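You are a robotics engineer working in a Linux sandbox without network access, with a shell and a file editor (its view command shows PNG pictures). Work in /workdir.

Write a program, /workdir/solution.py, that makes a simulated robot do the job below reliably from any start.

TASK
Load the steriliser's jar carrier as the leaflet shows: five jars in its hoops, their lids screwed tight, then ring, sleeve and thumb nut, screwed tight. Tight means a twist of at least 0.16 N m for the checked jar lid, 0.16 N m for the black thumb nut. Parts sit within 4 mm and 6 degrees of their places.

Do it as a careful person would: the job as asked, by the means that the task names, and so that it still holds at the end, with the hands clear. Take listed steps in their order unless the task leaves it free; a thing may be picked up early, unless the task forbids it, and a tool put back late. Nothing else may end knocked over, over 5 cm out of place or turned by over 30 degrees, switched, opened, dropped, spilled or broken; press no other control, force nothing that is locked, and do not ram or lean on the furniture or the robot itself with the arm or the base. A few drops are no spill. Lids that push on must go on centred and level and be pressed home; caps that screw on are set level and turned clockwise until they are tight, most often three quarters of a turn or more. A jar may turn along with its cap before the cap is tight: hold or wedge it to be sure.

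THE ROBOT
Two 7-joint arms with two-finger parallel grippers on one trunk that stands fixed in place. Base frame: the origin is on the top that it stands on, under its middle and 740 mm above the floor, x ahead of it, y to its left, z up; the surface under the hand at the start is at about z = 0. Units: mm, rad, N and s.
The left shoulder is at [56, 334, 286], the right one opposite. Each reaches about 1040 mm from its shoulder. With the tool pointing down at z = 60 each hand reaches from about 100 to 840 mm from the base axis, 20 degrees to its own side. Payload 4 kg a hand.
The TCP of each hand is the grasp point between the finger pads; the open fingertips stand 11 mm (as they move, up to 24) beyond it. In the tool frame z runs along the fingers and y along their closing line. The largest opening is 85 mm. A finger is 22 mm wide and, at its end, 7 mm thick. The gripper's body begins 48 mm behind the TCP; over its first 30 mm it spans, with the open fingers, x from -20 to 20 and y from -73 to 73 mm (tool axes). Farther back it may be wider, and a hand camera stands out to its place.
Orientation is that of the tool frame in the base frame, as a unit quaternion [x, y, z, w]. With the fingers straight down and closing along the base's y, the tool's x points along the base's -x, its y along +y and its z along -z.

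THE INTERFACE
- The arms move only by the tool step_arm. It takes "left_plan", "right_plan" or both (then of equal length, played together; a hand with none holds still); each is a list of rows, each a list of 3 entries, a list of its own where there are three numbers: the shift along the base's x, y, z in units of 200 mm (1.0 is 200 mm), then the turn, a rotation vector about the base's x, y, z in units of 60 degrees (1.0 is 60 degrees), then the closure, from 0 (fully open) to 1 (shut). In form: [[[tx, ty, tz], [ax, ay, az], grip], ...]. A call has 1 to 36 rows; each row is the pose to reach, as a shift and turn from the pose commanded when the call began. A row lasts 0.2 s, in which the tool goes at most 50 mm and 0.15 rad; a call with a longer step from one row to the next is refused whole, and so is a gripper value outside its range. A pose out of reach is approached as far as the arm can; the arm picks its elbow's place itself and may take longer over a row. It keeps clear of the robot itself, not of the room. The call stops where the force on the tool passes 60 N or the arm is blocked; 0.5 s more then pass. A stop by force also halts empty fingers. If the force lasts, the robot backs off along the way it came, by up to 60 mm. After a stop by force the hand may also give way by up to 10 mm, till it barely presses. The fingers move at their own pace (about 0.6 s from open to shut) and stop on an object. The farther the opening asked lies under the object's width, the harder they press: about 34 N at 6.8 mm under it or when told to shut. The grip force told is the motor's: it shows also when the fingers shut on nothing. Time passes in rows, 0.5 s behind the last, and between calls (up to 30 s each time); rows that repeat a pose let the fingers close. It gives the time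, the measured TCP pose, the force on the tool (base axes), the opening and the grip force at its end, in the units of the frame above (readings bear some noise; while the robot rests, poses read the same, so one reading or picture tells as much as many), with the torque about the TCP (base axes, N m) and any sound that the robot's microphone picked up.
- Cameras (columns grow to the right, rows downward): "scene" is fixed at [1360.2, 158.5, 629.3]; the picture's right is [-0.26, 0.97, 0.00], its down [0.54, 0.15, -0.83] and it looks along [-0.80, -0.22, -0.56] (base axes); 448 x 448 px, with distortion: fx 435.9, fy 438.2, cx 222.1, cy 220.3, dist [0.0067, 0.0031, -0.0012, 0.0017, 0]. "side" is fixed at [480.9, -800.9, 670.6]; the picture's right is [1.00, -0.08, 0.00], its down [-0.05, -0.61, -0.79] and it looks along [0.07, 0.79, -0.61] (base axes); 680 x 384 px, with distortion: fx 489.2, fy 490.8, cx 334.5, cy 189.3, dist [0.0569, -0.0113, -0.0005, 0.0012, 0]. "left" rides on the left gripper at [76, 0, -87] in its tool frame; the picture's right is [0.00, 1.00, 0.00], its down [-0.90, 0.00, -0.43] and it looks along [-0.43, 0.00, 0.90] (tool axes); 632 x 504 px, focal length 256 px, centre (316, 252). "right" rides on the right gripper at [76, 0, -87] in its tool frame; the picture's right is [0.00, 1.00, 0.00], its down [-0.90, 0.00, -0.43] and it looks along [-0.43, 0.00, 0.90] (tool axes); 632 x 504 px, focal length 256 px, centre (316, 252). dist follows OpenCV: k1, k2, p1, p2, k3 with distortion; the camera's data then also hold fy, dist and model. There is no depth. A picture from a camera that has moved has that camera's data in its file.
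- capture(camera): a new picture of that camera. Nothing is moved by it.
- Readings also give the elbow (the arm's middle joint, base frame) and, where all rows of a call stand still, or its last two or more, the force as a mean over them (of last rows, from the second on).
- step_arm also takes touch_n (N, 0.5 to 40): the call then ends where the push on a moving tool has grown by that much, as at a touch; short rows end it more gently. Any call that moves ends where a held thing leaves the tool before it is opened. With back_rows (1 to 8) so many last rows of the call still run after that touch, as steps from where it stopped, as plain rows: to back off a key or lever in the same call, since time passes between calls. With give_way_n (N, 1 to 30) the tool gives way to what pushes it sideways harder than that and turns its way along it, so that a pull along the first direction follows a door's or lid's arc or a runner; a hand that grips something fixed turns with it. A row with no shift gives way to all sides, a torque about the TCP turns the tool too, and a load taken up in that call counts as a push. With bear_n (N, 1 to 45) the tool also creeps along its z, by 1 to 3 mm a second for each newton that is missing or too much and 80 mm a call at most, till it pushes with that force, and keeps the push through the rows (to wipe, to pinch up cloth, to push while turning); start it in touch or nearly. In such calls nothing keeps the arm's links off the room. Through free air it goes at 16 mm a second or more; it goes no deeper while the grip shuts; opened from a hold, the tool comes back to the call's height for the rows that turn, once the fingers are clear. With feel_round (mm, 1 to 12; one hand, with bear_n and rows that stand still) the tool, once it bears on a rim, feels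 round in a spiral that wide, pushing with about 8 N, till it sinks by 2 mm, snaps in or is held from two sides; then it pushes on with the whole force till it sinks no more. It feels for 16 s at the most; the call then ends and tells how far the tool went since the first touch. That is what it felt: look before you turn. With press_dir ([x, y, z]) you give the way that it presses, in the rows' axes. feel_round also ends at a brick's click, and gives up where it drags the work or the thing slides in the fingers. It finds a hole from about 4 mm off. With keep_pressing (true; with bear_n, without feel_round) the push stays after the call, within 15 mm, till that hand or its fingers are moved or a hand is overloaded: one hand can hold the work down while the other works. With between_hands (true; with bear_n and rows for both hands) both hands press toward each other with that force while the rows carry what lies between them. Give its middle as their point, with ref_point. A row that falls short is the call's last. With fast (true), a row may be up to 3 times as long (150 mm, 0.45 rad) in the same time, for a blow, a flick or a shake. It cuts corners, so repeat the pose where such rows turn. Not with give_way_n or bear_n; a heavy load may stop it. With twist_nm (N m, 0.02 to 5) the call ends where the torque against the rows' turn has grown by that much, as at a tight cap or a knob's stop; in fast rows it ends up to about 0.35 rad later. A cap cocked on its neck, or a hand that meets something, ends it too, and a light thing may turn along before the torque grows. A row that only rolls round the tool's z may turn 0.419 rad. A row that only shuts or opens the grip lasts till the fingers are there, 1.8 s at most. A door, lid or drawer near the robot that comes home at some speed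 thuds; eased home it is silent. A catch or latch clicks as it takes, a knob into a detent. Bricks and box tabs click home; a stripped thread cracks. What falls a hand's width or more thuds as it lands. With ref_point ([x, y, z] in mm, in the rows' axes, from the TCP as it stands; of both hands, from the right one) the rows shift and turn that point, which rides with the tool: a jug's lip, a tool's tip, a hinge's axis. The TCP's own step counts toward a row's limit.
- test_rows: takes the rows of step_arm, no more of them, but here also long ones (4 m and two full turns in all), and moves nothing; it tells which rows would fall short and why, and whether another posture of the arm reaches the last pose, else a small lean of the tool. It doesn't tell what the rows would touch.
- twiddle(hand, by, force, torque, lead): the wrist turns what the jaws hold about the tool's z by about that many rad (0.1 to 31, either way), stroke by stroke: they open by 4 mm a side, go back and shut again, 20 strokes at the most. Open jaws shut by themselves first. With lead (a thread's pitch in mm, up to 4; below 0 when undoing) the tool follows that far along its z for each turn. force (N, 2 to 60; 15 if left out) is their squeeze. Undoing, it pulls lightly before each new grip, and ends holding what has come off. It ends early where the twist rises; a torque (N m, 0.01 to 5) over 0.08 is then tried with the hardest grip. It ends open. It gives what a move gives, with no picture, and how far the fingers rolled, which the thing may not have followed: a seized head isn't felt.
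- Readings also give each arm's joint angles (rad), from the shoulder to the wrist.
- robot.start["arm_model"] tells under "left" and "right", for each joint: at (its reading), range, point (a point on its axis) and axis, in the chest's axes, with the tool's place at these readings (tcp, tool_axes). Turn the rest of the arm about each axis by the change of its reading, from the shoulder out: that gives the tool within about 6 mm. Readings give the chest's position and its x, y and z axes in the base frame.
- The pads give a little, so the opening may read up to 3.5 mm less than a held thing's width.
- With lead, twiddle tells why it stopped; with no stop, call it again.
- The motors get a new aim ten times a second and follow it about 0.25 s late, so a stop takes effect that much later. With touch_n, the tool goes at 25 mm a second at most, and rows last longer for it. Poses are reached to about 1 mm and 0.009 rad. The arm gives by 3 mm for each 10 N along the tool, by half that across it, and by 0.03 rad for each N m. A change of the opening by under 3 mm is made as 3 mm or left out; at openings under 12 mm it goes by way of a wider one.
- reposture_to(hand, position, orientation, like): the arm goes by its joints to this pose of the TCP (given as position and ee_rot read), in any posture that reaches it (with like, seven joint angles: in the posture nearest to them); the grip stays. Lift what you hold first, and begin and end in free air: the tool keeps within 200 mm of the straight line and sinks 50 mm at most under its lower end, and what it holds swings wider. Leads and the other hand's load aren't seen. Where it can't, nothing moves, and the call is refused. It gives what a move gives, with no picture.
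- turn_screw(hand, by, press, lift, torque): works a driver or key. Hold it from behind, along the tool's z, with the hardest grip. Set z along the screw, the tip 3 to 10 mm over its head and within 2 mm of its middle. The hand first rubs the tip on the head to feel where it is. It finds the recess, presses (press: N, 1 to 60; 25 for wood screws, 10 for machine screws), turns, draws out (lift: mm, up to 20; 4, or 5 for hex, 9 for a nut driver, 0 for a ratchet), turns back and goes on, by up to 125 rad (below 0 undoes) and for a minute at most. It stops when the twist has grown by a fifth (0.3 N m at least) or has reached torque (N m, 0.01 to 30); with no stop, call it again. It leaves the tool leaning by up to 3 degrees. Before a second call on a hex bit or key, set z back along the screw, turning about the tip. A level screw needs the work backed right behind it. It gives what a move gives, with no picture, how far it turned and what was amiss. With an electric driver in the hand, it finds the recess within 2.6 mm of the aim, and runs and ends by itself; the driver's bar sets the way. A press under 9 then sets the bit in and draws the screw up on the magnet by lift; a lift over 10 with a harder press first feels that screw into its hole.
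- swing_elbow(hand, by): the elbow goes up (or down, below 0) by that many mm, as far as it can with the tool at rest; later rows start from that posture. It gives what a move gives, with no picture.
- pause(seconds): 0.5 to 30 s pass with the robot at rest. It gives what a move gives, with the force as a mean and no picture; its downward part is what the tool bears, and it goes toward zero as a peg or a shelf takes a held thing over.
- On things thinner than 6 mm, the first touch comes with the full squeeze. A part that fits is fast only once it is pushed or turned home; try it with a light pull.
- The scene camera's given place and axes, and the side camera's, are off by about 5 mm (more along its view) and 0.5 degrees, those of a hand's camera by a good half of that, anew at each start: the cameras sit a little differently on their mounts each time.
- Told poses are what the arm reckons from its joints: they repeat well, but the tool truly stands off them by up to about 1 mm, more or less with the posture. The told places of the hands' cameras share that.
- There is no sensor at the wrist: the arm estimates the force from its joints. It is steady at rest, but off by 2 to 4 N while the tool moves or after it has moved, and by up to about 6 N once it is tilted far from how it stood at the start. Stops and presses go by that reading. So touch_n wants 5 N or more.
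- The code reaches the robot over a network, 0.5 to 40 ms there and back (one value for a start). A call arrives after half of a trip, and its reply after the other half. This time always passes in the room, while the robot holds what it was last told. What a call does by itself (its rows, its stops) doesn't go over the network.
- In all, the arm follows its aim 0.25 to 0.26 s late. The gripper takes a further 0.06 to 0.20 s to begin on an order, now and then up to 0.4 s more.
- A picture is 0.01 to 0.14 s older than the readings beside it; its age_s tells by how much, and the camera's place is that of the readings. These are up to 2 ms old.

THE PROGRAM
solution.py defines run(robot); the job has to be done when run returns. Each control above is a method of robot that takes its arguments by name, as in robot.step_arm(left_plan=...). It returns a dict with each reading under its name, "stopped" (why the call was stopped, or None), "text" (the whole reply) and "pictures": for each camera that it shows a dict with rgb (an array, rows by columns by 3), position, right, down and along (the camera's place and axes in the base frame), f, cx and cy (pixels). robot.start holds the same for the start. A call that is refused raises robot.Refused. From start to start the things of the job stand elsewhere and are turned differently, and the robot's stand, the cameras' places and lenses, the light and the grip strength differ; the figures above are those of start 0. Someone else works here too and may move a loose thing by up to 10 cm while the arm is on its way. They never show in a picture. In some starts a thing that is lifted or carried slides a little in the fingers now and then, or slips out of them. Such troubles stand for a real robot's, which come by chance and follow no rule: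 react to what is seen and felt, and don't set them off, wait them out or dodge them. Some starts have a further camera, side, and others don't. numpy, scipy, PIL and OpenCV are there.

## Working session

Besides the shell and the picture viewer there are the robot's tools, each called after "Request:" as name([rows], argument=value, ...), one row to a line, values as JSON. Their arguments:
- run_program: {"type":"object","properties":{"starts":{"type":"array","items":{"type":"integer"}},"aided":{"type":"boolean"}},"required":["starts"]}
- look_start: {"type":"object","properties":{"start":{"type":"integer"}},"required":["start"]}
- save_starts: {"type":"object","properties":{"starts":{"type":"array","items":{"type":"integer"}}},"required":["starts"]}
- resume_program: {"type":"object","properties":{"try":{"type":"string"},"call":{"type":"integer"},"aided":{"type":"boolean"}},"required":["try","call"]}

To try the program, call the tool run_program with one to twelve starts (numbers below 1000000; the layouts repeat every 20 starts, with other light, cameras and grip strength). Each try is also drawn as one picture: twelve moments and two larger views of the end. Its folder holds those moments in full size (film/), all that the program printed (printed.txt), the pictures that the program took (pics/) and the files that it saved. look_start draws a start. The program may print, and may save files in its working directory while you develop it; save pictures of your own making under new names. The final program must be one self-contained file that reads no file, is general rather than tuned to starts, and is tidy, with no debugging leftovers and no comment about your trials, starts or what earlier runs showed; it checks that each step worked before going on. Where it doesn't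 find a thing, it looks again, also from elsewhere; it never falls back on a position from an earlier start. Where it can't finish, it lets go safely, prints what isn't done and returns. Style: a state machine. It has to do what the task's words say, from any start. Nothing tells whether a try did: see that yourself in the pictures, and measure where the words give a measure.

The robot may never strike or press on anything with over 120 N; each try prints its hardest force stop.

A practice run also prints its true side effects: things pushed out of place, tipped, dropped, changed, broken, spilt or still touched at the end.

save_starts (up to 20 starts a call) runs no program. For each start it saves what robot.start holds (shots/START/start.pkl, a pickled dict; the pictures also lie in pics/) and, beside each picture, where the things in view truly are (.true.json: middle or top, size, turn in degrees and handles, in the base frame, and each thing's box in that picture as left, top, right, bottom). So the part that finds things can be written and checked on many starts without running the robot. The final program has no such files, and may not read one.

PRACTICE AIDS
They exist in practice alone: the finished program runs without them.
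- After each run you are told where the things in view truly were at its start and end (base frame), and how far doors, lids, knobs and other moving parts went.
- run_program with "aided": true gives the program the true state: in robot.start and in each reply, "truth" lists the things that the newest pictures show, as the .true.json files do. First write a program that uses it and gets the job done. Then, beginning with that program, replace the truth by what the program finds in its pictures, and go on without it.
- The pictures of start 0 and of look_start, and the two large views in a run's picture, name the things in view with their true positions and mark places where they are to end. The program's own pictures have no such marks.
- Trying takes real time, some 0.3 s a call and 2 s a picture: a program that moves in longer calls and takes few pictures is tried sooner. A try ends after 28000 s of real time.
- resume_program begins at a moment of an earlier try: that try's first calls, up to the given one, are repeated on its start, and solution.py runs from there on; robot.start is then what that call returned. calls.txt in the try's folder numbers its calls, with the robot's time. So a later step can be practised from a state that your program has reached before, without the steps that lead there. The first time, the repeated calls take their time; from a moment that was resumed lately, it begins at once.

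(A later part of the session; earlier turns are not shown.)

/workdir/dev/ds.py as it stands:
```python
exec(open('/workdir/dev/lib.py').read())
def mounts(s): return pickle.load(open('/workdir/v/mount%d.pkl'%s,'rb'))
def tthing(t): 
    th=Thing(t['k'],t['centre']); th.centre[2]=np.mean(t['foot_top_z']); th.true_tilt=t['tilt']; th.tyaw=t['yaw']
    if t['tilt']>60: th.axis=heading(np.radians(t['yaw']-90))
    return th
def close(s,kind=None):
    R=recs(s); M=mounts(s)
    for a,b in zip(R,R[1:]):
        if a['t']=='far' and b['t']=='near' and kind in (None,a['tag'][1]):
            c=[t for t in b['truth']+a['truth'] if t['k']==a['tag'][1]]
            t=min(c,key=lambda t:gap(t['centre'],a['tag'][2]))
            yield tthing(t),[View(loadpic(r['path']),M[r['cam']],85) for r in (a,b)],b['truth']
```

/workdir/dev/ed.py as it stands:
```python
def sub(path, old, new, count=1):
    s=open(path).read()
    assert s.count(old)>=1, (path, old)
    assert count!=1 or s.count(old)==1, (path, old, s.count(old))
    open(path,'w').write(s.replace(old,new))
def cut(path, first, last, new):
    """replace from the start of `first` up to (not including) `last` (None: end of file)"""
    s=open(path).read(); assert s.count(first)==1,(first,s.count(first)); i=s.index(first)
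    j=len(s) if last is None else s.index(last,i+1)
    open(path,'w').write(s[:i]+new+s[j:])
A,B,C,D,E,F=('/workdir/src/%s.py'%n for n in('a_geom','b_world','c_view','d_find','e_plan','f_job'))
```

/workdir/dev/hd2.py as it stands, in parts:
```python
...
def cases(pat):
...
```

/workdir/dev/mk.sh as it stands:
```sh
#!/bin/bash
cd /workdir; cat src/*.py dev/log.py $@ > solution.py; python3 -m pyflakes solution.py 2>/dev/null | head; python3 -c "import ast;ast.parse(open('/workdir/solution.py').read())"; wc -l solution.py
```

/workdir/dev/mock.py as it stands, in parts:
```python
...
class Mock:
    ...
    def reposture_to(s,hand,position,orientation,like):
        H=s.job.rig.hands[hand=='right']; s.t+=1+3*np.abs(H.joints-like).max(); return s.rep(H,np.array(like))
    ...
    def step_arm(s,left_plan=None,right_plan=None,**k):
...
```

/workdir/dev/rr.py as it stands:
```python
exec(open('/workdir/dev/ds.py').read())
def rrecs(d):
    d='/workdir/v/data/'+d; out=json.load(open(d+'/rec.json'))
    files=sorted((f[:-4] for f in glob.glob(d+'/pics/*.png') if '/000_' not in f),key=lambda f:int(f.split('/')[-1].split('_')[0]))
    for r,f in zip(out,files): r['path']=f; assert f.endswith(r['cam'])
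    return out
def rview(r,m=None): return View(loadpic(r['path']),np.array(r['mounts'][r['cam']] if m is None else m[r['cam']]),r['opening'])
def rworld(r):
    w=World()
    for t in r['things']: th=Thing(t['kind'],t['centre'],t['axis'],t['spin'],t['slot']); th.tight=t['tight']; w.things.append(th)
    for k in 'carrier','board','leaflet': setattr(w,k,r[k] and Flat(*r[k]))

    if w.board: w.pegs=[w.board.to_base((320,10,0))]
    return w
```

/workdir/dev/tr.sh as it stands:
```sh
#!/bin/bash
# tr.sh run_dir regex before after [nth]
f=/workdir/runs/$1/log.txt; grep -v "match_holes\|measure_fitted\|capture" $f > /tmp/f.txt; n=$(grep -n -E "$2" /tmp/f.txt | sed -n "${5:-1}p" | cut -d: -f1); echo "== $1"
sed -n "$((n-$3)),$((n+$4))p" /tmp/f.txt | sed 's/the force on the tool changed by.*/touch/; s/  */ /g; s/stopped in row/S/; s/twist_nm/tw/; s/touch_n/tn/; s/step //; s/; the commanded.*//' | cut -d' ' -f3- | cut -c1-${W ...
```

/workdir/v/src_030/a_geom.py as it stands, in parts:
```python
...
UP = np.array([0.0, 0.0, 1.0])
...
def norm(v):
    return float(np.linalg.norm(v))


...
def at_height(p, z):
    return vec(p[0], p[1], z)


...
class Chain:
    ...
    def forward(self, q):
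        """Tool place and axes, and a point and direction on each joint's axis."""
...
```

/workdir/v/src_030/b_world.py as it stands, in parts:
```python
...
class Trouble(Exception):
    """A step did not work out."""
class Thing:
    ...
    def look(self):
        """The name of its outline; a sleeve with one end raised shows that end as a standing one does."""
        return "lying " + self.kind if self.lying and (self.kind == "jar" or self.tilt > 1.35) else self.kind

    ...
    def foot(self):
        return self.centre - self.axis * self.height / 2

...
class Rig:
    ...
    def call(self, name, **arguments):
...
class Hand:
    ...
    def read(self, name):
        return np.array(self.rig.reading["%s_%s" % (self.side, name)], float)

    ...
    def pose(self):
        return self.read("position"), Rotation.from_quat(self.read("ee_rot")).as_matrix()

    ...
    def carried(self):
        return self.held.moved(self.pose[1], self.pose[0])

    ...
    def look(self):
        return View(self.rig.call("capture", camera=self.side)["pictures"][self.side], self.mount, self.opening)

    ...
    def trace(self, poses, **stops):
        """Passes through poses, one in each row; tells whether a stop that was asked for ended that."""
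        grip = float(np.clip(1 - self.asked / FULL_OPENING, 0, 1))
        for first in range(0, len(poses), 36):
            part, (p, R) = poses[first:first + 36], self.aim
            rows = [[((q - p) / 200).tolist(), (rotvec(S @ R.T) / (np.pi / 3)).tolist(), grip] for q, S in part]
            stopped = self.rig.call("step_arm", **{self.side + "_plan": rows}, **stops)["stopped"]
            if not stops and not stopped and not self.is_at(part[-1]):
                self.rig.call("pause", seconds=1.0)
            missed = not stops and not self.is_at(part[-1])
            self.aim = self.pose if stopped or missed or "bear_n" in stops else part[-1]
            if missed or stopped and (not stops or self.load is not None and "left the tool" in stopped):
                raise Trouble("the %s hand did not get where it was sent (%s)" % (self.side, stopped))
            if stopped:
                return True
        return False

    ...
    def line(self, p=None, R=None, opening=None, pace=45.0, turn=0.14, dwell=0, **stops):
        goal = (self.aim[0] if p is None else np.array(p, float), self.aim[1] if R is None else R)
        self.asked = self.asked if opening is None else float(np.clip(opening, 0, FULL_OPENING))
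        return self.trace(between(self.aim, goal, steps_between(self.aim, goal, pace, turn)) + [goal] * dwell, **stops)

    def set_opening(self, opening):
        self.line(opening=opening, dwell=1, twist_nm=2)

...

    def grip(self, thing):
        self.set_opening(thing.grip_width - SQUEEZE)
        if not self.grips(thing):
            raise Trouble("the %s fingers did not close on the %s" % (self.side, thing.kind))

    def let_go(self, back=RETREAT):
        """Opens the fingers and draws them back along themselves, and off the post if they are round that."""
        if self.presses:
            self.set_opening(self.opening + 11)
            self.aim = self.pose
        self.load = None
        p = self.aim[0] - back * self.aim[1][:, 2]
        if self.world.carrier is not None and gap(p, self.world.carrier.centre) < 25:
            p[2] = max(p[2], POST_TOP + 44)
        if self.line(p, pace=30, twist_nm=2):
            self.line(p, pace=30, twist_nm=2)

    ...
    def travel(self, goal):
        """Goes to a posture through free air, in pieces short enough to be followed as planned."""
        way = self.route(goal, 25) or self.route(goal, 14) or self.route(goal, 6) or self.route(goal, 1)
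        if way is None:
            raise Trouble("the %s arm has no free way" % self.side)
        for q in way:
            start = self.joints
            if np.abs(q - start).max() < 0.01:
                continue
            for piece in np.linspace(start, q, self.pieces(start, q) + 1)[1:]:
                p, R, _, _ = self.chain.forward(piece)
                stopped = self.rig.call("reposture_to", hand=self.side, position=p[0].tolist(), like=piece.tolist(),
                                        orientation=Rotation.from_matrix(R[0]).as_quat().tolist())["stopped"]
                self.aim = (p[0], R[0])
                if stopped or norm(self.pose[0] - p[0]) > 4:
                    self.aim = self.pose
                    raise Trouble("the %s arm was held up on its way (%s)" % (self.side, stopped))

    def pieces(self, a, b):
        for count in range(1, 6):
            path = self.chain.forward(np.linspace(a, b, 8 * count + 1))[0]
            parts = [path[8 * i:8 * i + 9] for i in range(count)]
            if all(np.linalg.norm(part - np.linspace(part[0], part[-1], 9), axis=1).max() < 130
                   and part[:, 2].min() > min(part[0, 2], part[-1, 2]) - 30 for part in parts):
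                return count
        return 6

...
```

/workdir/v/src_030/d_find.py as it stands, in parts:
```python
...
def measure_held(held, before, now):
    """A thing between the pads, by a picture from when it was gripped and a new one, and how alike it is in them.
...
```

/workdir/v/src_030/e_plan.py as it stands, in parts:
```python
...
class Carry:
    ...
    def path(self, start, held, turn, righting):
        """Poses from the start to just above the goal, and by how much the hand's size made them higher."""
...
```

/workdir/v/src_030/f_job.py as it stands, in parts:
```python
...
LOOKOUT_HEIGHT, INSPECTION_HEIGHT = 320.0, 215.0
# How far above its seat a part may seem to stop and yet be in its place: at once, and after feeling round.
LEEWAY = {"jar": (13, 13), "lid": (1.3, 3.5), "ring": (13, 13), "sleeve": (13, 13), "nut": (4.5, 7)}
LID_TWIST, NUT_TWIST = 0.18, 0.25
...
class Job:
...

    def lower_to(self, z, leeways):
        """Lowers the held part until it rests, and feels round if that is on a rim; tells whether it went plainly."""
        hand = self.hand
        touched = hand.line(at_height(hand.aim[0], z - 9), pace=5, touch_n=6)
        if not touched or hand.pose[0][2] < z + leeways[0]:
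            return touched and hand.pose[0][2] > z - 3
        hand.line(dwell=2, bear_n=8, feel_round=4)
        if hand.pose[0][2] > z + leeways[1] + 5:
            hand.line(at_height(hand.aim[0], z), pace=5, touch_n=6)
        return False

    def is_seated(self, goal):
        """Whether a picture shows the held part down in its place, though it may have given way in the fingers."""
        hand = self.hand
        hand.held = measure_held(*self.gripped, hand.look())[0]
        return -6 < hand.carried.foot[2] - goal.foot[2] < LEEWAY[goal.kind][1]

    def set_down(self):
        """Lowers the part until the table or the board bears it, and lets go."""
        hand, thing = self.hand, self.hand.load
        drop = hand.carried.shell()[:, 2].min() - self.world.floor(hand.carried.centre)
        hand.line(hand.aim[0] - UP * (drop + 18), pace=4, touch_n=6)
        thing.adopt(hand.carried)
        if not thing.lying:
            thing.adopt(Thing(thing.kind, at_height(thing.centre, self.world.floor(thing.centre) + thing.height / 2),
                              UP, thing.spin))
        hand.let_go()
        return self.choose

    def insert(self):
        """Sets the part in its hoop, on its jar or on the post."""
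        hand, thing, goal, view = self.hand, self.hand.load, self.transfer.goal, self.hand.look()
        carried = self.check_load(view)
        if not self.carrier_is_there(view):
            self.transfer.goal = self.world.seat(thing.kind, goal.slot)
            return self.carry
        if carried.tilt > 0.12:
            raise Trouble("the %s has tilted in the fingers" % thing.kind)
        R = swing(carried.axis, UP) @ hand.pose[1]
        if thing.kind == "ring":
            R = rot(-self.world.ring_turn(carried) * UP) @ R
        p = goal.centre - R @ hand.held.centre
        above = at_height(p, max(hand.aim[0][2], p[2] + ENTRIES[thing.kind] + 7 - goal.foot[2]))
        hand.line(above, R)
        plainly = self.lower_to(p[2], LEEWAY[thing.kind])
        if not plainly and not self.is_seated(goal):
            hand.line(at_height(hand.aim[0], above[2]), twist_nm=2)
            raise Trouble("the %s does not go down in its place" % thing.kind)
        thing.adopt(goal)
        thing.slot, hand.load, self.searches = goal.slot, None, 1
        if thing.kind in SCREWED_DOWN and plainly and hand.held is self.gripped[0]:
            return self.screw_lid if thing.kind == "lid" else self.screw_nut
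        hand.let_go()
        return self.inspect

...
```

```bash
cd /workdir; cat > dev/ringspin.py <<'E'
exec(open('/workdir/dev/rr.py').read())
for d in sorted(os.path.basename(d) for d in glob.glob('/workdir/v/data/0*') if sys.argv[1] in d):
    R=json.load(open('/workdir/v/data/'+d+'/rec.json')); out=[]; cy=None
    for r in R:
        for t in r['truth']:
            if t['k']=='carrier': cy=t['yaw']
        for t in r['truth']:
            if t['k']=='ring' and 95<t['centre'][2]<102:
                s='%d'%((t['yaw']-cy+36)%72-36)
                if not out or out[-1][0]!=s: out.append((s,r['state'],r['n'],sum(x['slot'] is not None for x in r['things'])))
    print(d,out)
E
python3 dev/ringspin.py 0; python3 dev/hd2.py 030
```

```text
028_start63 [('2', 'inspect', 682, 11)]
028_start64 [('-1', 'inspect', 639, 11)]
028_start65 []
028_start67 [('0', 'inspect', 577, 11)]
028_start72 [('0', 'inspect', 603, 11)]
028_start74 [('-1', 'inspect', 547, 11)]
028_start75 [('-8', 'inspect', 624, 11), ('0', 'inspect', 637, 11)]
028_start76 [('1', 'inspect', 647, 11)]
028_start78 [('0', 'inspect', 685, 11)]
028_start79 [('-1', 'inspect', 632, 11)]
029_start80 []
029_start81 []
029_start82 [('-1', 'inspect', 545, 11)]
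029_start83 [('-2', 'inspect', 567, 11)]
029_start84 []
029_start85 [('-2', 'inspect', 611, 11)]
029_start86 [('0', 'inspect', 557, 11)]
029_start87 [('2', 'inspect', 559, 11), ('1', 'inspect', 631, 13)]
029_start88 [('0', 'inspect', 654, 11), ('-1', 'inspect', 688, 12)]
029_start89 [('-1', 'inspect', 632, 11)]
029_start90 []
029_start91 [('0', 'inspect', 630, 11)]
030_start100 [('-1', 'inspect', 592, 11)]
030_start101 [('0', 'inspect', 593, 11)]
030_start102 [('-1', 'inspect', 598, 11)]
030_start103 [('-1', 'inspect', 599, 11)]
030_start104 [('-1', 'inspect', 556, 11)]
030_start105 [('0', 'inspect', 579, 11), ('1', 'insert', 630, 12)]
030_start106 [('-1', 'inspect', 568, 11)]
030_start107 [('0', 'inspect', 669, 11)]
030_start108 [('0', 'inspect', 668, 11)]
030_start109 [('0', 'inspect', 606, 11)]
030_start110 [('0', 'inspect', 622, 11)]
030_start111 [('1', 'inspect', 645, 11), ('6', 'insert', 737, 12)]
00 23 jar at grip [-0.8  0.2  0. ] 0 slide [-0.1  0.4  0.2] 0 meas [0. 0. 0.] 0 deg v0.34
01 109 sleeve at grip [-0.1  0.   0. ] 180 slide [-0.8 -0.2  0. ] 180 meas [0. 0. 0.] 0 deg v0.54
02 23 jar at grip [-0.2  0.3  0. ] 0 slide [0.4 0.5 3. ] 0 meas [-0.  -0.3  2.5] 0 deg v0.50
02 35 jar at grip [-0.2  0.5  0. ] 0 slide [18.5 -0.4  6.6] 1 meas [ 8.6 -0.  -9.7] 1 deg v0.18
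02 90 lid at grip [-0.1 -0.4 -0.2] 0 slide [-0.4  0.3  4.2] 0 meas [-1.2 -0.2  5.3] 2 deg v0.61
02 122 nut at grip [-0.7 -0.1  0. ] 0 slide [ 0.5 -0.6  0.3] 0 meas [0. 0. 0.] 0 deg v0.31
03 17 jar at grip [-0.9  0.7  0. ] 0 slide [ 0.6 -0.9 -0.1] 0 meas [0. 0. 0.] 0 deg v0.27
03 23 jar at grip [-0.9  0.3  0. ] 0 slide [-0.2 -1.  -0. ] 0 meas [0. 0. 0.] 0 deg v0.32
04 113 nut at grip [ 0.4 -1.6 -0. ] 0 slide [ 0.2  1.1 -0.2] 0 meas [0. 0. 0.] 0 deg v0.20
06 110 nut at grip [-0.3  0.7 -0. ] 0 slide [-0.1 -1.2 -0.2] 0 meas [0. 0. 0.] 0 deg v0.19
07 114 lid at grip [-0.1  0.5 -0.2] 0 slide [-0.3 -0.4  3.2] 0 meas [ 1.4 -0.3  0. ] 3 deg v0.42
07 168 nut at grip [-0.5 -0.   0. ] 0 slide [-0.3 -0.1 -0.4] 0 meas [0. 0. 0.] 0 deg v0.32
08 137 nut at grip [ 0.3 -0.3 -0. ] 0 slide [-0.6 -0.6 -0.4] 1 meas [0. 0. 0.] 0 deg v0.17
09 39 jar at grip [-0.5 -0.2 -0. ] 0 slide [ 0.6 -0.3 -0.5] 0 meas [0. 0. 0.] 0 deg v0.34
09 118 nut at grip [-1.1 -0.   0. ] 0 slide [-0.1 -0.4 -0.4] 0 meas [0. 0. 0.] 0 deg v0.32
10 17 jar at grip [-0.8 -0.5 -0. ] 0 slide [-1.3  0.7 -0.2] 0 meas [0. 0. 0.] 0 deg v0.32
10 35 jar at grip [-0.4  0.9 -0. ] 0 slide [-5.3 -0.6  6.7] 0 meas [-6.7 -0.1  6.1] 0 deg v0.42
10 76 lid at grip [ 2.9 -0.2 -0.3] 0 slide [-1.8  1.9  0.3] 0 meas [0. 0. 0.] 0 deg v0.68
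10 115 sleeve at grip [-0.1  0.8 -0. ] 180 slide [ 0.1 -0.4 -0.4] 180 meas [0. 0. 0.] 0 deg v0.55
10 121 nut at grip [ 0.   0.5 -0. ] 0 slide [-0.2 -0.1  0.1] 0 meas [0. 0. 0.] 0 deg v0.33
11 37 jar at grip [-0.2  0.  -0. ] 0 slide [-0.5 -0.8  6.5] 0 meas [0.4 0.  6.3] 1 deg v0.48
11 64 jar at grip [-0.5  0.5 -0. ] 0 slide [-0.3 -0.1 -0.2] 0 meas [ 3.  -0.4 -1.4] 3 deg v0.35
11 159 nut at grip [ 0.5 -0.2  0. ] 0 slide [-0.7 -0.2  0.1] 0 meas [0. 0. 0.] 0 deg v0.31
```

```bash
cd /workdir; W=130 dev/tr.sh 030_start111 "TROUBLE carry" 3 4; W=130 dev/tr.sh 030_start111 "#73[0-9] " 3 22 | grep -v search_parts; cat > /tmp/vh.py <<'E'
exec(open('/workdir/dev/hd2.py').read().split("if __name__")[0])
want={('02',35),('07',114),('11',64),('10',76),('02',90)}; tiles=[]
for d,i,held,ref,r,out in cases('030'):
    if (d[-2:],i) in want:
        a,b=rview(ref),rview(r); print(d,i)
        tiles.append(np.vstack([cv2.resize(x.rgb[150:420,200:432].astype(np.uint8),None,fx=1.4,fy=1.4,interpolation=cv2.INTER_CUBIC) for x in (a,b)]))
cv2.imwrite('/workdir/v/a.png',np.hstack(tiles)[...,::-1])
E
python3 /tmp/vh.py
```

```text
== 030_start111
#142 r t318 [409.5 -294.1 70.1] yaw 30 tilt 0.0 Fz 2.6 Tz 0.04 w 54.1 26.9 tw=2 
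STATE carry 
#144 r t320 [479.5 -124.8 118.4] yaw -24 tilt 0.2 Fz 1.3 Tz 0.05 w 46.1 0.0 S 9 (right hand): the held thing left the tool
TROUBLE carry the right hand did not get where it was sent (S 9 (right hand): the held thing left the tool
STATE recover 
STATE survey 
#145 repo r t325 [433.2 -108.9 240.5] yaw -140 tilt 0.1 Fz -0.2 Tz -0.02 w 46.1 0.0 
#147 r t326 [487.7 -173.4 240.0] yaw -140 tilt 0.0 Fz 1.3 Tz -0.06 w 46.1 0.2 
== 030_start111
#728 l t1298 [668.1 132.6 66.4] yaw -150 tilt 0.1 Fz 2.2 Tz 0.2 w 50.0 0.1 
#729 l t1300 [667.8 132.7 40.2] yaw -150 tilt 0.1 Fz 0.2 Tz 0.31 w 50.0 0.0 tn=10 
#730 l t1301 [667.8 132.7 40.3] yaw -150 tilt 0.1 Fz 0.3 Tz 0.3 w 31.6 24.2 tw=2 
STATE carry 
#732 l t1304 [463.5 -10.1 211.4] yaw -150 tilt 0.2 Fz 0.3 Tz 0.22 w 31.6 23.5 
STATE insert 
measure_held nut at (463.4, -10.2, 191.6), tilted 0 deg v0.31 d[0.0 0.0 0.0] err[0.4 -0.2 0.1] tilt0
#734 l t1305 [463.6 -9.8 211.0] yaw -150 tilt 0.1 Fz 0.0 Tz 0.24 w 31.6 23.7 
#735 l t1307 [463.6 -9.8 197.5] yaw -150 tilt 0.1 Fz 1.9 Tz 0.29 w 31.6 23.4 tn=6 S 5 (left hand): touch
#736 l t1325 [462.1 -9.9 184.6] yaw -152 tilt 0.7 Fz 7.7 Tz 0.2 w 31.3 22.8 bear_n=8 feel_round=4 Fxy [9.0 9.2] the left tool went
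measure_held nut at (458.3, -12.1, 163.5), tilted 15 deg v0.35 d[-4.4 0.1 1.2] err[-3.7 -2.1 -4.0] tilt0
#738 l t1326 [462.1 -9.9 184.6] yaw -152 tilt 0.7 Fz 0.0 Tz 0.26 w 42.0 0.0 tw=2 
#739 l t1327 [453.2 -17.2 229.4] yaw -152 tilt 0.3 Fz 1.4 Tz 0.17 w 42.0 0.1 tw=2 
STATE inspect 
#740 repo l t1330 [414.6 -10.1 214.6] yaw -120 tilt 0.3 Fz 3.0 Tz 0.23 w 42.0 0.0 
#742 l t1332 [486.8 -52.7 214.7] yaw -120 tilt 0.1 Fz 2.1 Tz 0.25 w 42.0 0.0 
STATE choose 
STATE screw_nut 
#744 l t1334 [486.9 -52.7 214.8] yaw -120 tilt 0.1 Fz 1.9 Tz 0.25 w 45.2 0.0 tw=2 
#745 repo l t1335 [462.2 -9.2 240.4] yaw -120 tilt 0.1 Fz 0.6 Tz 0.35 w 45.2 0.0 
#746 repo l t1336 [462.4 -9.4 210.3] yaw -120 tilt 0.1 Fz 2.2 Tz 0.23 w 45.2 0.0 
#747 l t1337 [462.2 -9.2 187.5] yaw -120 tilt 0.1 Fz 1.4 Tz 0.18 w 45.2 0.1 tn=10 
#748 l t1338 [462.5 -9.6 187.6] yaw -120 tilt 0.3 Fz 1.3 Tz -0.04 w 31.3 21.6 tw=2 
#749 twid l t1398 [462.3 -10.2 185.0] yaw -60 tilt 0.5 Fz 2.0 Tz 0.12 w 47.3 0.0 by=20 lead=1.5 torque=0.25 force=15 fingers rolle
#750 twid l t1459 [462.5 -10.6 183.3] yaw -60 tilt 0.6 Fz 2.6 Tz 0.39 w 47.3 0.1 by=20 lead=1.5 torque=0.25 force=15 fingers rolle
030_start102 35
030_start102 90
030_start107 114
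030_start110 76
030_start111 64
```

View /workdir/v/a.png

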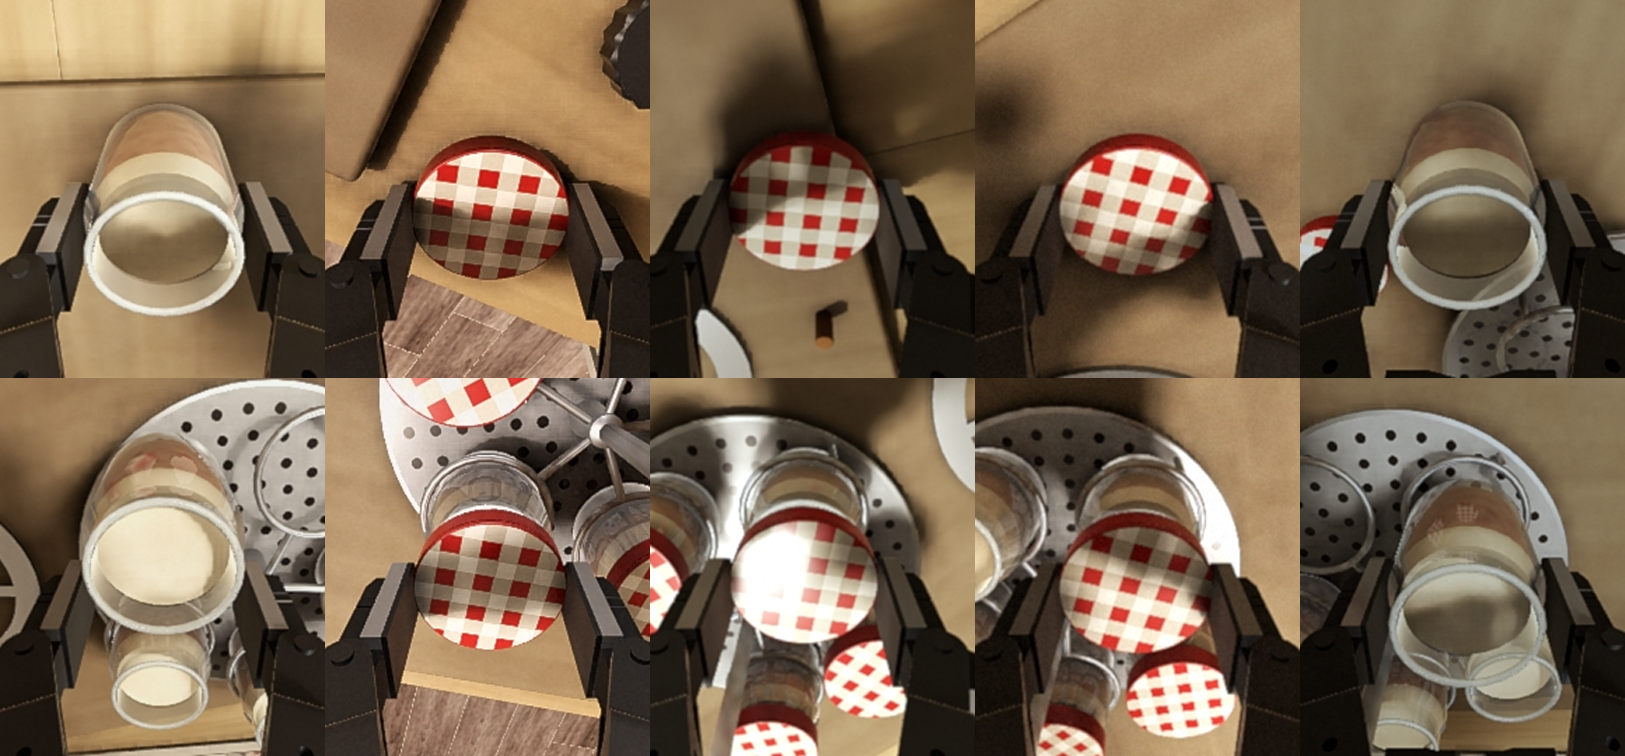

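```bash
cd /workdir; for f in runs/02[789]_*/log.txt runs/030_*/log.txt; do grep -v "match_holes\|measure_fitted\|capture" $f | grep -B4 -A3 feel_round | awk -v f=${f:5:12} '/measure_held/ && !k{k=$3} /touch_n=6/ && !seen{for(i=1;i<=NF;i++) if($i~/^t[0-9]+$/){t0=substr($i,2);a=$(i+1)" "$(i+2)" "$(i+3)}} /feel_round/{seen=1; for(i=1;i<=NF;i++) if($i~/^t[0-9]+$/){t1=substr($i,2);b=$(i+1)" "$(i+2)" "$(i+3)}; s=$0; sub(/.*first touch:/,"",s); sub(/stopped in row.*hand\):/,"",s); m=$0; fx=""; if(m~/Fxy/){sub(/.*Fxy/,"",m); fx=substr(m,1,12)}; print f,k,a,"->",b,t1-t0"s",fx,substr(s,1,70)} /^--/{k="";seen=0}'; done
```

```text
027_start60/ sleeve [431.6 5.7 201.0] -> [435.5 4.9 155.9] 8s   [3.8, -0.6, -44.0]  it sank and bears again, or is held from two side
027_start60/ nut [435.9 4.5 197.7] -> [435.4 4.2 186.3] 18s  [-9.0 -3.6]  [-0.1, 0.2, -1.6]
027_start61/ lid [490.7 106.1 104.8] -> [483.4 109.7 101.7] 17s   [-6.6, 3.4, -2.7]
027_start61/ sleeve [531.0 59.2 195.3] -> [533.3 59.6 156.3] 4s   [1.7, 1.3, -32.0]  it sank and bears again, or is held from two sides
027_start68/ nut [463.4 -10.0 198.2] -> [462.6 -10.5 187.2] 4s   [-0.9, -0.5, -11.2]  it sank and bears again, or is held from two sid
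027_start69/ jar [571.9 -93.7 102.0] -> [571.4 -94.5 78.7] 18s  [5.6 10.5]   [-1.3, -1.3, 0.1]
027_start70/ nut [465.1 -9.5 197.5] -> [463.9 -9.6 186.5] 4s   [-1.2, -0.3, -11.0]  it sank and bears again, or is held from two sid
027_start71/ nut [464.9 -10.7 198.5] -> [464.1 -9.8 186.6] 5s   [-0.7, 0.9, -11.7]  it sank and bears again, or is held from two side
027_start73/ jar [501.5 27.9 88.7] -> [496.3 22.9 86.3] 11s   [-4.8, -4.9, -2.2]  it sank and bears again, or is held from two side
027_start73/ lid [501.3 25.2 106.8] -> [502.1 23.7 102.2] 18s   [0.5, -2.2, -0.2]
028_start63/ lid [513.0 -40.6 107.1] -> [512.3 -46.4 103.6] 18s  [5.2 10.8]   [-0.7, -5.9, -3.1]
028_start65/ lid [495.8 -54.0 108.1] -> [497.8 -56.7 103.1] 17s   [1.7, -2.4, -4.3]
028_start67/ lid [475.5 -74.6 107.3] -> [476.6 -78.4 103.8] 17s   [1.3, -3.6, -3.1]
028_start67/ lid [528.7 -19.6 106.2] -> [526.9 -19.8 101.7] 17s   [-2.6, -0.8, -2.8]
028_start72/ lid [420.5 -128.7 104.7] -> [418.9 -127.4 100.3] 18s   [-2.0, 0.8, -4.3]
028_start72/ sleeve [522.1 -129.2 187.6] -> [520.5 -128.2 154.5] 8s   [-1.4, 0.7, -0.8]  it sank and bears again, or is held from two sides
028_start72/ nut [522.3 -129.5 202.0] -> [521.7 -128.9 190.6] 3s   [-0.9, 0.6, -11.1]  it sank and bears again, or is held from two side
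028_start74/ nut [465.2 -11.6 197.6] -> [464.4 -10.5 186.0] 5s   [-0.9, 0.9, -11.5]  it sank and bears again, or is held from two side
028_start75/ sleeve [521.4 -122.7 215.0] -> [520.1 -122.3 156.0] 9s   [-1.3, 0.8, -0.1]  it sank and bears again, or is held from two sides
028_start76/ lid [474.8 -74.5 106.4] -> [475.1 -77.4 102.8] 17s   [0.1, -3.0, -1.7]
028_start76/ lid [495.1 49.4 106.1] -> [493.1 47.2 101.8] 17s   [-2.0, -1.9, -0.9]
028_start76/ sleeve [464.6 -10.0 214.0] -> [463.3 -9.3 155.9] 9s   [-1.2, 0.7, 0.0]  it sank and bears again, or is held from two sides
028_start76/ nut [464.9 -10.2 196.7] -> [463.7 -10.4 186.0] 18s  [-1.1 -13.3  [-0.4, 0.2, -0.5]
028_start78/ jar [493.9 16.0 101.3] -> [492.3 13.1 78.6] 10s   [-1.1, -3.2, 0.2]  it sank and bears again, or is held from two sides
028_start78/ lid [439.2 -39.4 105.2] -> [437.8 -43.5 97.1] 17s   [-1.3, -4.9, -5.1]
028_start78/ lid [383.4 73.4 106.6] -> [380.2 74.8 101.2] 17s   [-3.4, 1.2, -3.6]
028_start78/ nut [453.9 -2.0 197.7] -> [452.6 -2.6 184.9] 18s  [-8.7 -6.7]  [-0.9, -0.4, -2.3]
028_start79/ jar [492.6 48.4 100.3] -> [490.3 43.0 78.1] 19s   [-2.4, -6.0, -0.1]
028_start79/ lid [403.5 -41.4 106.2] -> [405.9 -42.7 102.3] 11s   [1.8, -2.0, -1.3]  it sank and bears again, or is held from two sides
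028_start79/ lid [473.7 -77.5 107.2] -> [470.5 -73.3 103.4] 17s  [-6.6 -8.0]  [-3.3, 4.3, -3.8]
028_start79/ ring [463.9 -12.0 206.2] -> [463.5 -12.2 126.2] 13s   1866    #627 step l t1140 [463.5 -12.2 126.2] yaw -52 tilt 0.3 Fz -0.
028_start79/ nut [463.8 -11.9 198.4] -> [463.3 -12.2 187.5] 4s   [-0.6, -0.1, -11.1]  it sank and bears again, or is held from two sid
029_start81/ lid [411.8 -4.9 106.0] -> [413.4 -1.3 99.5] 17s   [0.7, 1.8, -3.3]
029_start81/ lid [482.3 -39.3 106.1] -> [479.3 -42.0 101.9] 17s   [-3.2, -2.8, -3.4]
029_start81/ lid [423.6 72.4 106.4] -> [426.3 72.2 98.4] 18s   [1.9, -0.1, -3.8]
029_start82/ lid [430.1 -47.9 106.0] -> [430.0 -46.6 101.5] 17s   [-0.9, 0.9, -1.8]
029_start82/ lid [550.5 -5.7 104.9] -> [548.5 -6.1 98.4] 17s   [-2.4, 0.0, -3.7]
029_start82/ sleeve [497.7 -47.1 215.1] -> [496.6 -45.3 155.7] 10s   [-1.0, 1.2, -0.3]  it sank and bears again, or is held from two sides
029_start83/ lid [441.5 -4.4 108.3] -> [443.1 -8.3 101.9] 18s  [1.0 7.8] t  [0.7, -3.4, -1.3]
029_start84/ lid [474.8 -72.5 106.5] -> [473.8 -78.5 101.8] 13s   [-1.1, -5.9, -3.6]  it sank and bears again, or is held from two side
029_start84/ lid [418.8 37.6 104.8] -> [416.7 37.3 101.6] 17s   [-0.7, -0.8, -1.0]
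029_start85/ lid [372.9 -77.7 105.5] -> [370.0 -81.8 103.4] 17s  [7.3 6.5] t  [-3.7, -4.4, 1.4]
029_start88/ lid [405.4 -38.5 104.7] -> [403.2 -46.0 102.3] 17s   [-2.7, -8.0, -2.4]
029_start88/ lid [527.6 -17.7 108.3] -> [529.0 -19.4 100.7] 6s   [0.6, -2.4, -7.2]  it sank and bears again, or is held from two sides
029_start88/ lid [417.6 38.8 107.3] -> [416.2 38.8 100.7] 17s  [-7.4 -5.3]  [-0.3, -0.3, -1.5]
029_start88/ sleeve [464.2 -10.1 187.9] -> [464.0 -10.3 153.1] 19s   [0.0, -0.3, -3.1]
029_start88/ nut [464.5 -9.8 197.9] -> [463.0 -9.8 186.5] 4s   [-1.2, 0.0, -11.1]  it sank and bears again, or is held from two side
029_start90/ lid [475.5 -74.8 106.8] -> [474.3 -78.3 99.7] 17s   [-1.2, -3.0, -5.0]
030_start100 lid [406.4 -39.4 106.3] -> [406.7 -40.9 97.9] 17s  [-6.0 6.0]   [0.2, -1.9, -6.6]
030_start102 jar [539.9 -4.0 112.8] -> [541.7 -5.2 110.3] 17s   [0.9, -3.0, -1.8]
030_start103 lid [512.5 -39.9 106.7] -> [512.8 -41.7 100.9] 17s   [0.1, -1.9, -4.8]
030_start103 lid [456.5 71.2 106.9] -> [457.9 67.0 103.9] 17s  [1.4 10.1]   [1.4, -4.6, 0.8]
030_start103 nut [503.4 23.2 196.9] -> [502.5 23.3 186.4] 6s   [-0.3, 0.1, -0.3]  it sank and bears again, or is held from two sides
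030_start105 nut [429.7 -47.0 193.0] -> [430.9 -47.6 183.7] 17s  [-6.0 5.3]   [0.3, 0.2, -2.3]
030_start106 lid [539.5 -90.0 105.7] -> [542.1 -88.5 102.8] 17s   [1.9, 1.9, -0.1]
030_start107 lid [475.4 -74.7 106.2] -> [474.9 -76.4 98.0] 17s   [-0.7, -1.8, -6.9]
030_start107 lid [418.2 37.2 104.4] -> [419.4 32.7 99.6] 17s  [2.7 8.7] t  [1.5, -4.1, -2.5]
030_start107 lid [494.3 49.1 105.8] -> [494.6 48.7 103.5] 17s  [-3.2 6.3]   [0.4, -0.3, -2.5]
030_start107 sleeve [465.5 -10.3 187.0] -> [471.3 -8.0 150.9] 19s   [5.8, 2.4, -4.4]
030_start108 lid [474.6 -74.7 106.1] -> [472.0 -77.4 102.0] 17s  [7.5 5.3] t  [-2.7, -2.7, -0.9]
030_start108 lid [418.9 37.4 108.2] -> [413.9 36.5 101.9] 17s   [-4.3, -0.8, -3.5]
030_start108 nut [465.4 -10.1 197.6] -> [463.9 -10.2 186.2] 4s   [-1.2, -0.2, -11.5]  it sank and bears again, or is held from two sid
030_start109 lid [570.1 -92.5 107.5] -> [572.2 -91.9 102.0] 18s   [1.2, 0.9, -0.6]
030_start110 lid [402.6 -38.0 107.0] -> [405.5 -40.1 102.4] 17s   [2.3, -1.8, -0.3]
030_start110 lid [528.1 -17.3 107.0] -> [528.4 -19.1 102.0] 17s   [-0.7, -1.6, -3.1]
030_start111 jar [473.6 -75.9 100.4] -> [473.9 -75.0 77.8] 19s  [-6.9 2.4]   [-0.4, -0.1, -0.7]
030_start111 nut [463.6 -9.8 197.5] -> [462.1 -9.9 184.6] 18s  [9.0 9.2] t  [-0.8, 0.0, -2.1]
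```

```bash
cd /workdir; grep -n "feel_round" runs/030_start10[0378]/log.txt runs/030_start110/log.txt | cut -c1-110; cat > /tmp/t1.py <<'E'
import numpy as np
def run(robot):
    def show(tag,r):
        h=H; print(tag,r.get('time'),r[h+'_position'],r[h+'_wrist_force'],r[h+'_gripper_width'],r[h+'_gripper_force'],r.get('stopped'),[l[:200] for l in r['text'].split('\n') if not l.startswith(('left_','right_','time','chest')) and 'allow' not in l])
    global H
    r=robot.start; H='right' if r['right_gripper_force']>2 else 'left'; show('start',r); g=1-44/85
    def step(sh,n=1,g=g,**k): return robot.step_arm(**{H+'_plan':[[[x/200*(i+1)/n for x in sh],[0,0,0],g] for i in range(n)]},**k)
    r=step((0,0,0),2,bear_n=8); show('bear2',r)
    r=step((0,0,0),6,bear_n=8); show('bear6',r)
    r=step((0,0,0),2,bear_n=8,feel_round=4); show('feel',r)
    try:
        r=robot.reposture_to(hand=H,position=r[H+'_position'],orientation=r[H+'_ee_rot'],like=r[H+'_joint angles']); show('repo',r)
    except robot.Refused as e: print('refused',e)
    r=step((0,0,0),2,g=1-63/85); show('open',r)
    r=step((0,0,30),2,g=1-63/85); show('up',r)
E
cp /tmp/t1.py solution.py
```

```text
runs/030_start100/log.txt:374:  453    #167 step r t293 [406.7 -40.9 97.9] yaw 60 tilt 0.7 Fz 7.0 Tz 0.02 w 52
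runs/030_start103/log.txt:429:  560    #195 step r t335 [512.8 -41.7 100.9] yaw 136 tilt 0.8 Fz 7.7 Tz 0.01 w 
runs/030_start103/log.txt:547:  733    #265 step r t442 [457.9 67.0 103.9] yaw 165 tilt 1.5 Fz 5.5 Tz -0.02 w 
runs/030_start103/log.txt:1258: 1733    #695 step l t1101 [502.5 23.3 186.4] yaw -165 tilt 1.0 Fz 0.8 Tz 0.09 
runs/030_start107/log.txt:797:  787    #279 step r t529 [474.9 -76.4 98.0] yaw 135 tilt 0.6 Fz 5.8 Tz -0.09 w 
runs/030_start107/log.txt:923:  989    #342 step l t629 [419.4 32.7 99.6] yaw -30 tilt 0.5 Fz 6.8 Tz -0.15 w 5
runs/030_start107/log.txt:1144: 1254    #454 step l t800 [494.6 48.7 103.5] yaw -89 tilt 2.8 Fz 8.5 Tz -0.15 w
runs/030_start107/log.txt:1493: 1959    #698 step l t1237 [471.3 -8.0 150.9] yaw -165 tilt 1.3 Fz 9.7 Tz -0.04
runs/030_start108/log.txt:633:  769    #278 step r t505 [472.0 -77.4 102.0] yaw 120 tilt 1.8 Fz 7.0 Tz -0.08 w
runs/030_start108/log.txt:733:  959    #336 step r t593 [413.9 36.5 101.9] yaw 150 tilt 0.5 Fz 7.9 Tz -0.11 w 
runs/030_start108/log.txt:1325: 1901    #718 step l t1208 [463.9 -10.2 186.2] yaw -150 tilt 0.6 Fz 1.7 Tz 0.06
runs/030_start110/log.txt:393:  540    #180 step r t327 [405.5 -40.1 102.4] yaw -119 tilt 0.8 Fz 9.4 Tz 0.0 w 
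runs/030_start110/log.txt:681:  975    #354 step r t575 [528.4 -19.1 102.0] yaw -151 tilt 0.3 Fz 7.1 Tz -0.07 
```

Request:
resume_program(try="030_start110", call=179, aided=true)

```text
start 110: the program ran to its end; ended at 349 s after 6 calls; force stops 0; side effects: none; picture: runs/031_start110/film.png
truly, at the start (base frame, mm): jar carrier middle [463.0, -10.0, 92.0], turned 45.0 degrees; small rillettes jar middle [394.0, -362.0, 45.0], turned 107.0 degrees; small rillettes jar middle [359.0, -269.0, 45.0], turned 112.0 degrees; small rillettes jar middle [214.0, -329.0, 27.0], turned -44.0 degrees; small rillettes jar middle [294.0, -138.0, 45.0], turned -79.0 degrees; small rillettes jar middle [514.0, -225.0, 45.0], turned 141.0 degrees; clamping ring middle [611.0, 148.0, 23.0], turned -48.0 degrees; wooden sleeve middle [753.0, 236.0, 9.0], turned -46.0 degrees; checked jar lid middle [555.0, -159.0, 17.0], turned 45.0 degrees; checked jar lid middle [615.0, -99.0, 17.0], turned 45.0 degrees; checked jar lid middle [712.0, -62.0, 15.0], turned -47.0 degrees; checked jar lid middle [762.0, 28.0, 17.0], turned 178.0 degrees; checked jar lid middle [839.0, 246.0, 5.0], turned 90.0 degrees; black thumb nut middle [675.0, 261.0, 21.0], turned 63.0 degrees; leaflet middle [286.0, 215.0, 133.0], turned 46.0 degrees; jar board middle [488.0, -35.0, 13.0], turned 45.0 degrees
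truly, at the end (base frame, mm): jar carrier middle [463.0, -10.0, 92.0], turned 45.0 degrees; small rillettes jar middle [529.0, -19.0, 53.0], turned 63.0 degrees; small rillettes jar middle [404.0, -42.0, 53.0], turned 153.0 degrees; small rillettes jar middle [473.0, -75.0, 53.0], turned 4.0 degrees; small rillettes jar middle [416.0, 37.0, 53.0], turned -109.0 degrees; small rillettes jar middle [493.0, 49.0, 53.0], turned 81.0 degrees; clamping ring middle [611.0, 148.0, 23.0], turned -48.0 degrees; wooden sleeve middle [753.0, 236.0, 9.0], turned -46.0 degrees; checked jar lid middle [404.0, -42.0, 85.0], turned 80.0 degrees; checked jar lid middle [615.0, -99.0, 17.0], turned 45.0 degrees; checked jar lid middle [712.0, -62.0, 15.0], turned -47.0 degrees; checked jar lid middle [762.0, 28.0, 17.0], turned 178.0 degrees; checked jar lid middle [839.0, 246.0, 5.0], turned 90.0 degrees; black thumb nut middle [675.0, 261.0, 21.0], turned 63.0 degrees; jar board middle [488.0, -35.0, 13.0], turned 45.0 degrees; cheese mill lid middle [179.0, 740.0, 383.0], turned to -0.0 degrees (shut 0.0, open 100.0)
truly, parts that move: cheese mill lid turns from 0 (shut) to 100 (open) degrees: -0 at the start, -0 to -0 on the way, -0 at the end; cheese mill crank turns from 0 (shut) to 360 (open) degrees: -0 at the start, -0 to -0 on the way, -0 at the end
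start 327.0 [405.6, -40.0, 102.5] [-3.9, -0.3, 9.4] 51.3 30.0 None ['the right tool went since the first touch: [2.3, -1.8, -0.3]']
bear2 327.9 [405.7, -40.0, 102.5] [-3.3, 0.4, 7.2] 51.3 29.8 None []
bear6 329.6 [405.7, -40.0, 102.5] [-3.8, 0.1, 9.1] 51.3 29.2 None []
feel 346.3 [403.4, -42.2, 101.8] [-0.3, 3.2, 6.8] 51.3 29.8 None ['the right tool went since the first touch: [-2.0, -2.2, -0.6]']
repo 347.0 [403.5, -42.1, 101.8] [0.1, 1.1, -0.2] 51.3 29.5 None []
open 348.1 [403.5, -42.1, 101.8] [0.2, 0.8, -1.7] 63.2 0.1 None []
up 349.0 [403.1, -42.1, 131.9] [-0.7, 0.8, -1.5] 63.2 0.1 None []
```

Request:
resume_program(try="030_start110", call=178, aided=true)

```text
start 110: the program ran to its end; ended at 331 s after 6 calls; force stops 0; side effects: none; picture: runs/032_start110/film.png
truly, at the start (base frame, mm): jar carrier middle [463.0, -10.0, 92.0], turned 45.0 degrees; small rillettes jar middle [394.0, -362.0, 45.0], turned 107.0 degrees; small rillettes jar middle [359.0, -269.0, 45.0], turned 112.0 degrees; small rillettes jar middle [214.0, -329.0, 27.0], turned -44.0 degrees; small rillettes jar middle [294.0, -138.0, 45.0], turned -79.0 degrees; small rillettes jar middle [514.0, -225.0, 45.0], turned 141.0 degrees; clamping ring middle [611.0, 148.0, 23.0], turned -48.0 degrees; wooden sleeve middle [753.0, 236.0, 9.0], turned -46.0 degrees; checked jar lid middle [555.0, -159.0, 17.0], turned 45.0 degrees; checked jar lid middle [615.0, -99.0, 17.0], turned 45.0 degrees; checked jar lid middle [712.0, -62.0, 15.0], turned -47.0 degrees; checked jar lid middle [762.0, 28.0, 17.0], turned 178.0 degrees; checked jar lid middle [839.0, 246.0, 5.0], turned 90.0 degrees; black thumb nut middle [675.0, 261.0, 21.0], turned 63.0 degrees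; leaflet middle [286.0, 215.0, 133.0], turned 46.0 degrees; jar board middle [488.0, -35.0, 13.0], turned 45.0 degrees
truly, at the end (base frame, mm): jar carrier middle [463.0, -10.0, 92.0], turned 45.0 degrees; small rillettes jar middle [529.0, -19.0, 53.0], turned 63.0 degrees; small rillettes jar middle [406.0, -41.0, 53.0], turned 139.0 degrees; small rillettes jar middle [473.0, -75.0, 53.0], turned 4.0 degrees; small rillettes jar middle [416.0, 37.0, 53.0], turned -109.0 degrees; small rillettes jar middle [493.0, 49.0, 53.0], turned 81.0 degrees; clamping ring middle [611.0, 148.0, 23.0], turned -48.0 degrees; wooden sleeve middle [753.0, 236.0, 9.0], turned -46.0 degrees; checked jar lid middle [406.0, -41.0, 85.0], turned 73.0 degrees; checked jar lid middle [615.0, -99.0, 17.0], turned 45.0 degrees; checked jar lid middle [712.0, -62.0, 15.0], turned -47.0 degrees; checked jar lid middle [762.0, 28.0, 17.0], turned 178.0 degrees; checked jar lid middle [839.0, 246.0, 5.0], turned 90.0 degrees; black thumb nut middle [675.0, 261.0, 21.0], turned 63.0 degrees; jar board middle [488.0, -35.0, 13.0], turned 45.0 degrees; cheese mill lid middle [179.0, 740.0, 383.0], turned to -0.0 degrees (shut 0.0, open 100.0)
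truly, parts that move: cheese mill lid turns from 0 (shut) to 100 (open) degrees: -0 at the start, -0 to -0 on the way, -0 at the end; cheese mill crank turns from 0 (shut) to 360 (open) degrees: -0 at the start, -0 to -0 on the way, -0 at the end
start 309.5 [402.6, -37.9, 107.1] [-0.9, 0.0, 0.5] 51.3 29.5 stopped in row 5 (right hand): the force on the tool changed by as much as was asked; the commanded pose now lies on the row's line, as far along as the tool got ["stopped in row 5 (right hand): the force on the tool changed by as much as was asked; the commanded pose now lies on the row's line, as far along as the tool got"]
bear2 310.4 [403.3, -38.2, 102.9] [0.0, -1.6, 1.5] 51.3 30.4 None []
bear6 312.1 [403.3, -38.2, 102.8] [0.0, -3.7, 6.6] 51.3 29.2 None []
feel 328.8 [405.5, -39.6, 102.3] [-1.2, -0.1, 8.9] 51.3 29.8 None ['the right tool went since the first touch: [2.4, -1.5, -0.5]']
repo 329.5 [405.4, -39.7, 102.3] [0.9, 0.9, 0.5] 51.3 30.3 None []
open 330.6 [405.4, -39.7, 102.2] [0.7, 0.3, 0.1] 63.2 0.0 None []
up 331.5 [405.0, -39.5, 132.2] [-0.6, 0.0, -1.0] 63.2 0.0 None []
```

```bash
cd /workdir; cat > /tmp/e.py <<'E'
exec(open('/workdir/dev/ed.py').read())
cut(F,'''    def lower_to(self, z, leeways):''','''    def set_down(self):''','''    def ease_in(self, goal, z):
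        """Gets the held part off a rim by a light push, or else by feeling round; tells whether it is down at last."""
        hand, (at_once, at_last) = self.hand, LEEWAY[goal.kind]
        for means in {"dwell": 7}, {"dwell": 2, "feel_round": 4}:
            if hand.pose[0][2] > z + at_once:
                hand.push(**means)
            if hand.pose[0][2] > z + at_once:
                hand.lower(z - 9)
        if goal.kind == "lid":
            hand.held = measure_held(*self.gripped, hand.look())[0]
        return -7 < hand.carried.foot[2] - goal.foot[2] < at_last

''')
sub(F,'''        plainly = self.lower_to(p[2], LEEWAY[thing.kind])
        if not plainly and not self.is_seated(goal):''','''        hand.lower(p[2] - 9)
        plainly = -3 < hand.pose[0][2] - p[2] < LEEWAY[thing.kind][0]
        if not plainly and not self.ease_in(goal, p[2]):''')
sub(F,'''        hand.line(hand.aim[0] - UP * (drop + 18), pace=4, touch_n=6)''','''        hand.lower(hand.aim[0][2] - drop - 18)''')
sub(F,'"lid": (1.3, 3.5)','"lid": (1.3, 4)')
sub(F,'"nut": (4.5, 7)','"nut": (4.5, 6)')
sub(F,'at once, and after feeling round','at once, and after it was eased in')
sub(B,'''            self.set_opening(self.opening + 11)
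            self.aim = self.pose
''','''            self.set_opening(self.opening + 11)
''')
sub(B,'''self.aim = self.pose if stopped or missed or "bear_n" in stops else part[-1]''','''self.aim = self.pose if stopped or missed else part[-1]''')
sub(B,'''    def grip(self, thing):''','''    def lower(self, z):
        """Goes down to a height, or until the load rests on something."""
        self.line(at_height(self.aim[0], z), pace=5, touch_n=6)

    def push(self, **means):
        """Bears lightly on the load, and then stays wherever that has taken the hand."""
        self.line(bear_n=8, **means)
        self.assume(self.joints, self.pose)

    def grip(self, thing):''')
cut(B,'''                p, R, _, _ = self.chain.forward(piece)''','''    def pieces(self, a, b):''','''                p, R, _, _ = self.chain.forward(piece)
                self.assume(piece, (p[0], R[0]))

    def assume(self, q, pose):
        """Goes by the joints to a pose, in the posture nearest to q."""
        stopped = self.rig.call("reposture_to", hand=self.side, position=pose[0].tolist(), like=q.tolist(),
                                orientation=Rotation.from_matrix(pose[1]).as_quat().tolist())["stopped"]
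        self.aim = pose
        if stopped or norm(self.pose[0] - pose[0]) > 4:
            self.aim = self.pose
            raise Trouble("the %s arm was held up on its way (%s)" % (self.side, stopped))

''')
E
python3 /tmp/e.py; dev/mk.sh
cat > dev/hd3.py <<'E'
# cache of held cases
exec(open('/workdir/dev/hd2.py').read().split("if __name__")[0])
out=[]
for pat in '029','030':
    for d,i,held,ref,r,((e0,t0),(e1,t1)) in cases(pat):
        if e0 is None or e1 is None: continue
        out.append((d[1:3]+'_'+d[9:],i,ref,r,e1-e0,min(t1,180-t1)))
pickle.dump(out,open('/workdir/v/held.pkl','wb')); print(len(out))
E
python3 dev/hd3.py
```

```text
2420 solution.py
291
```

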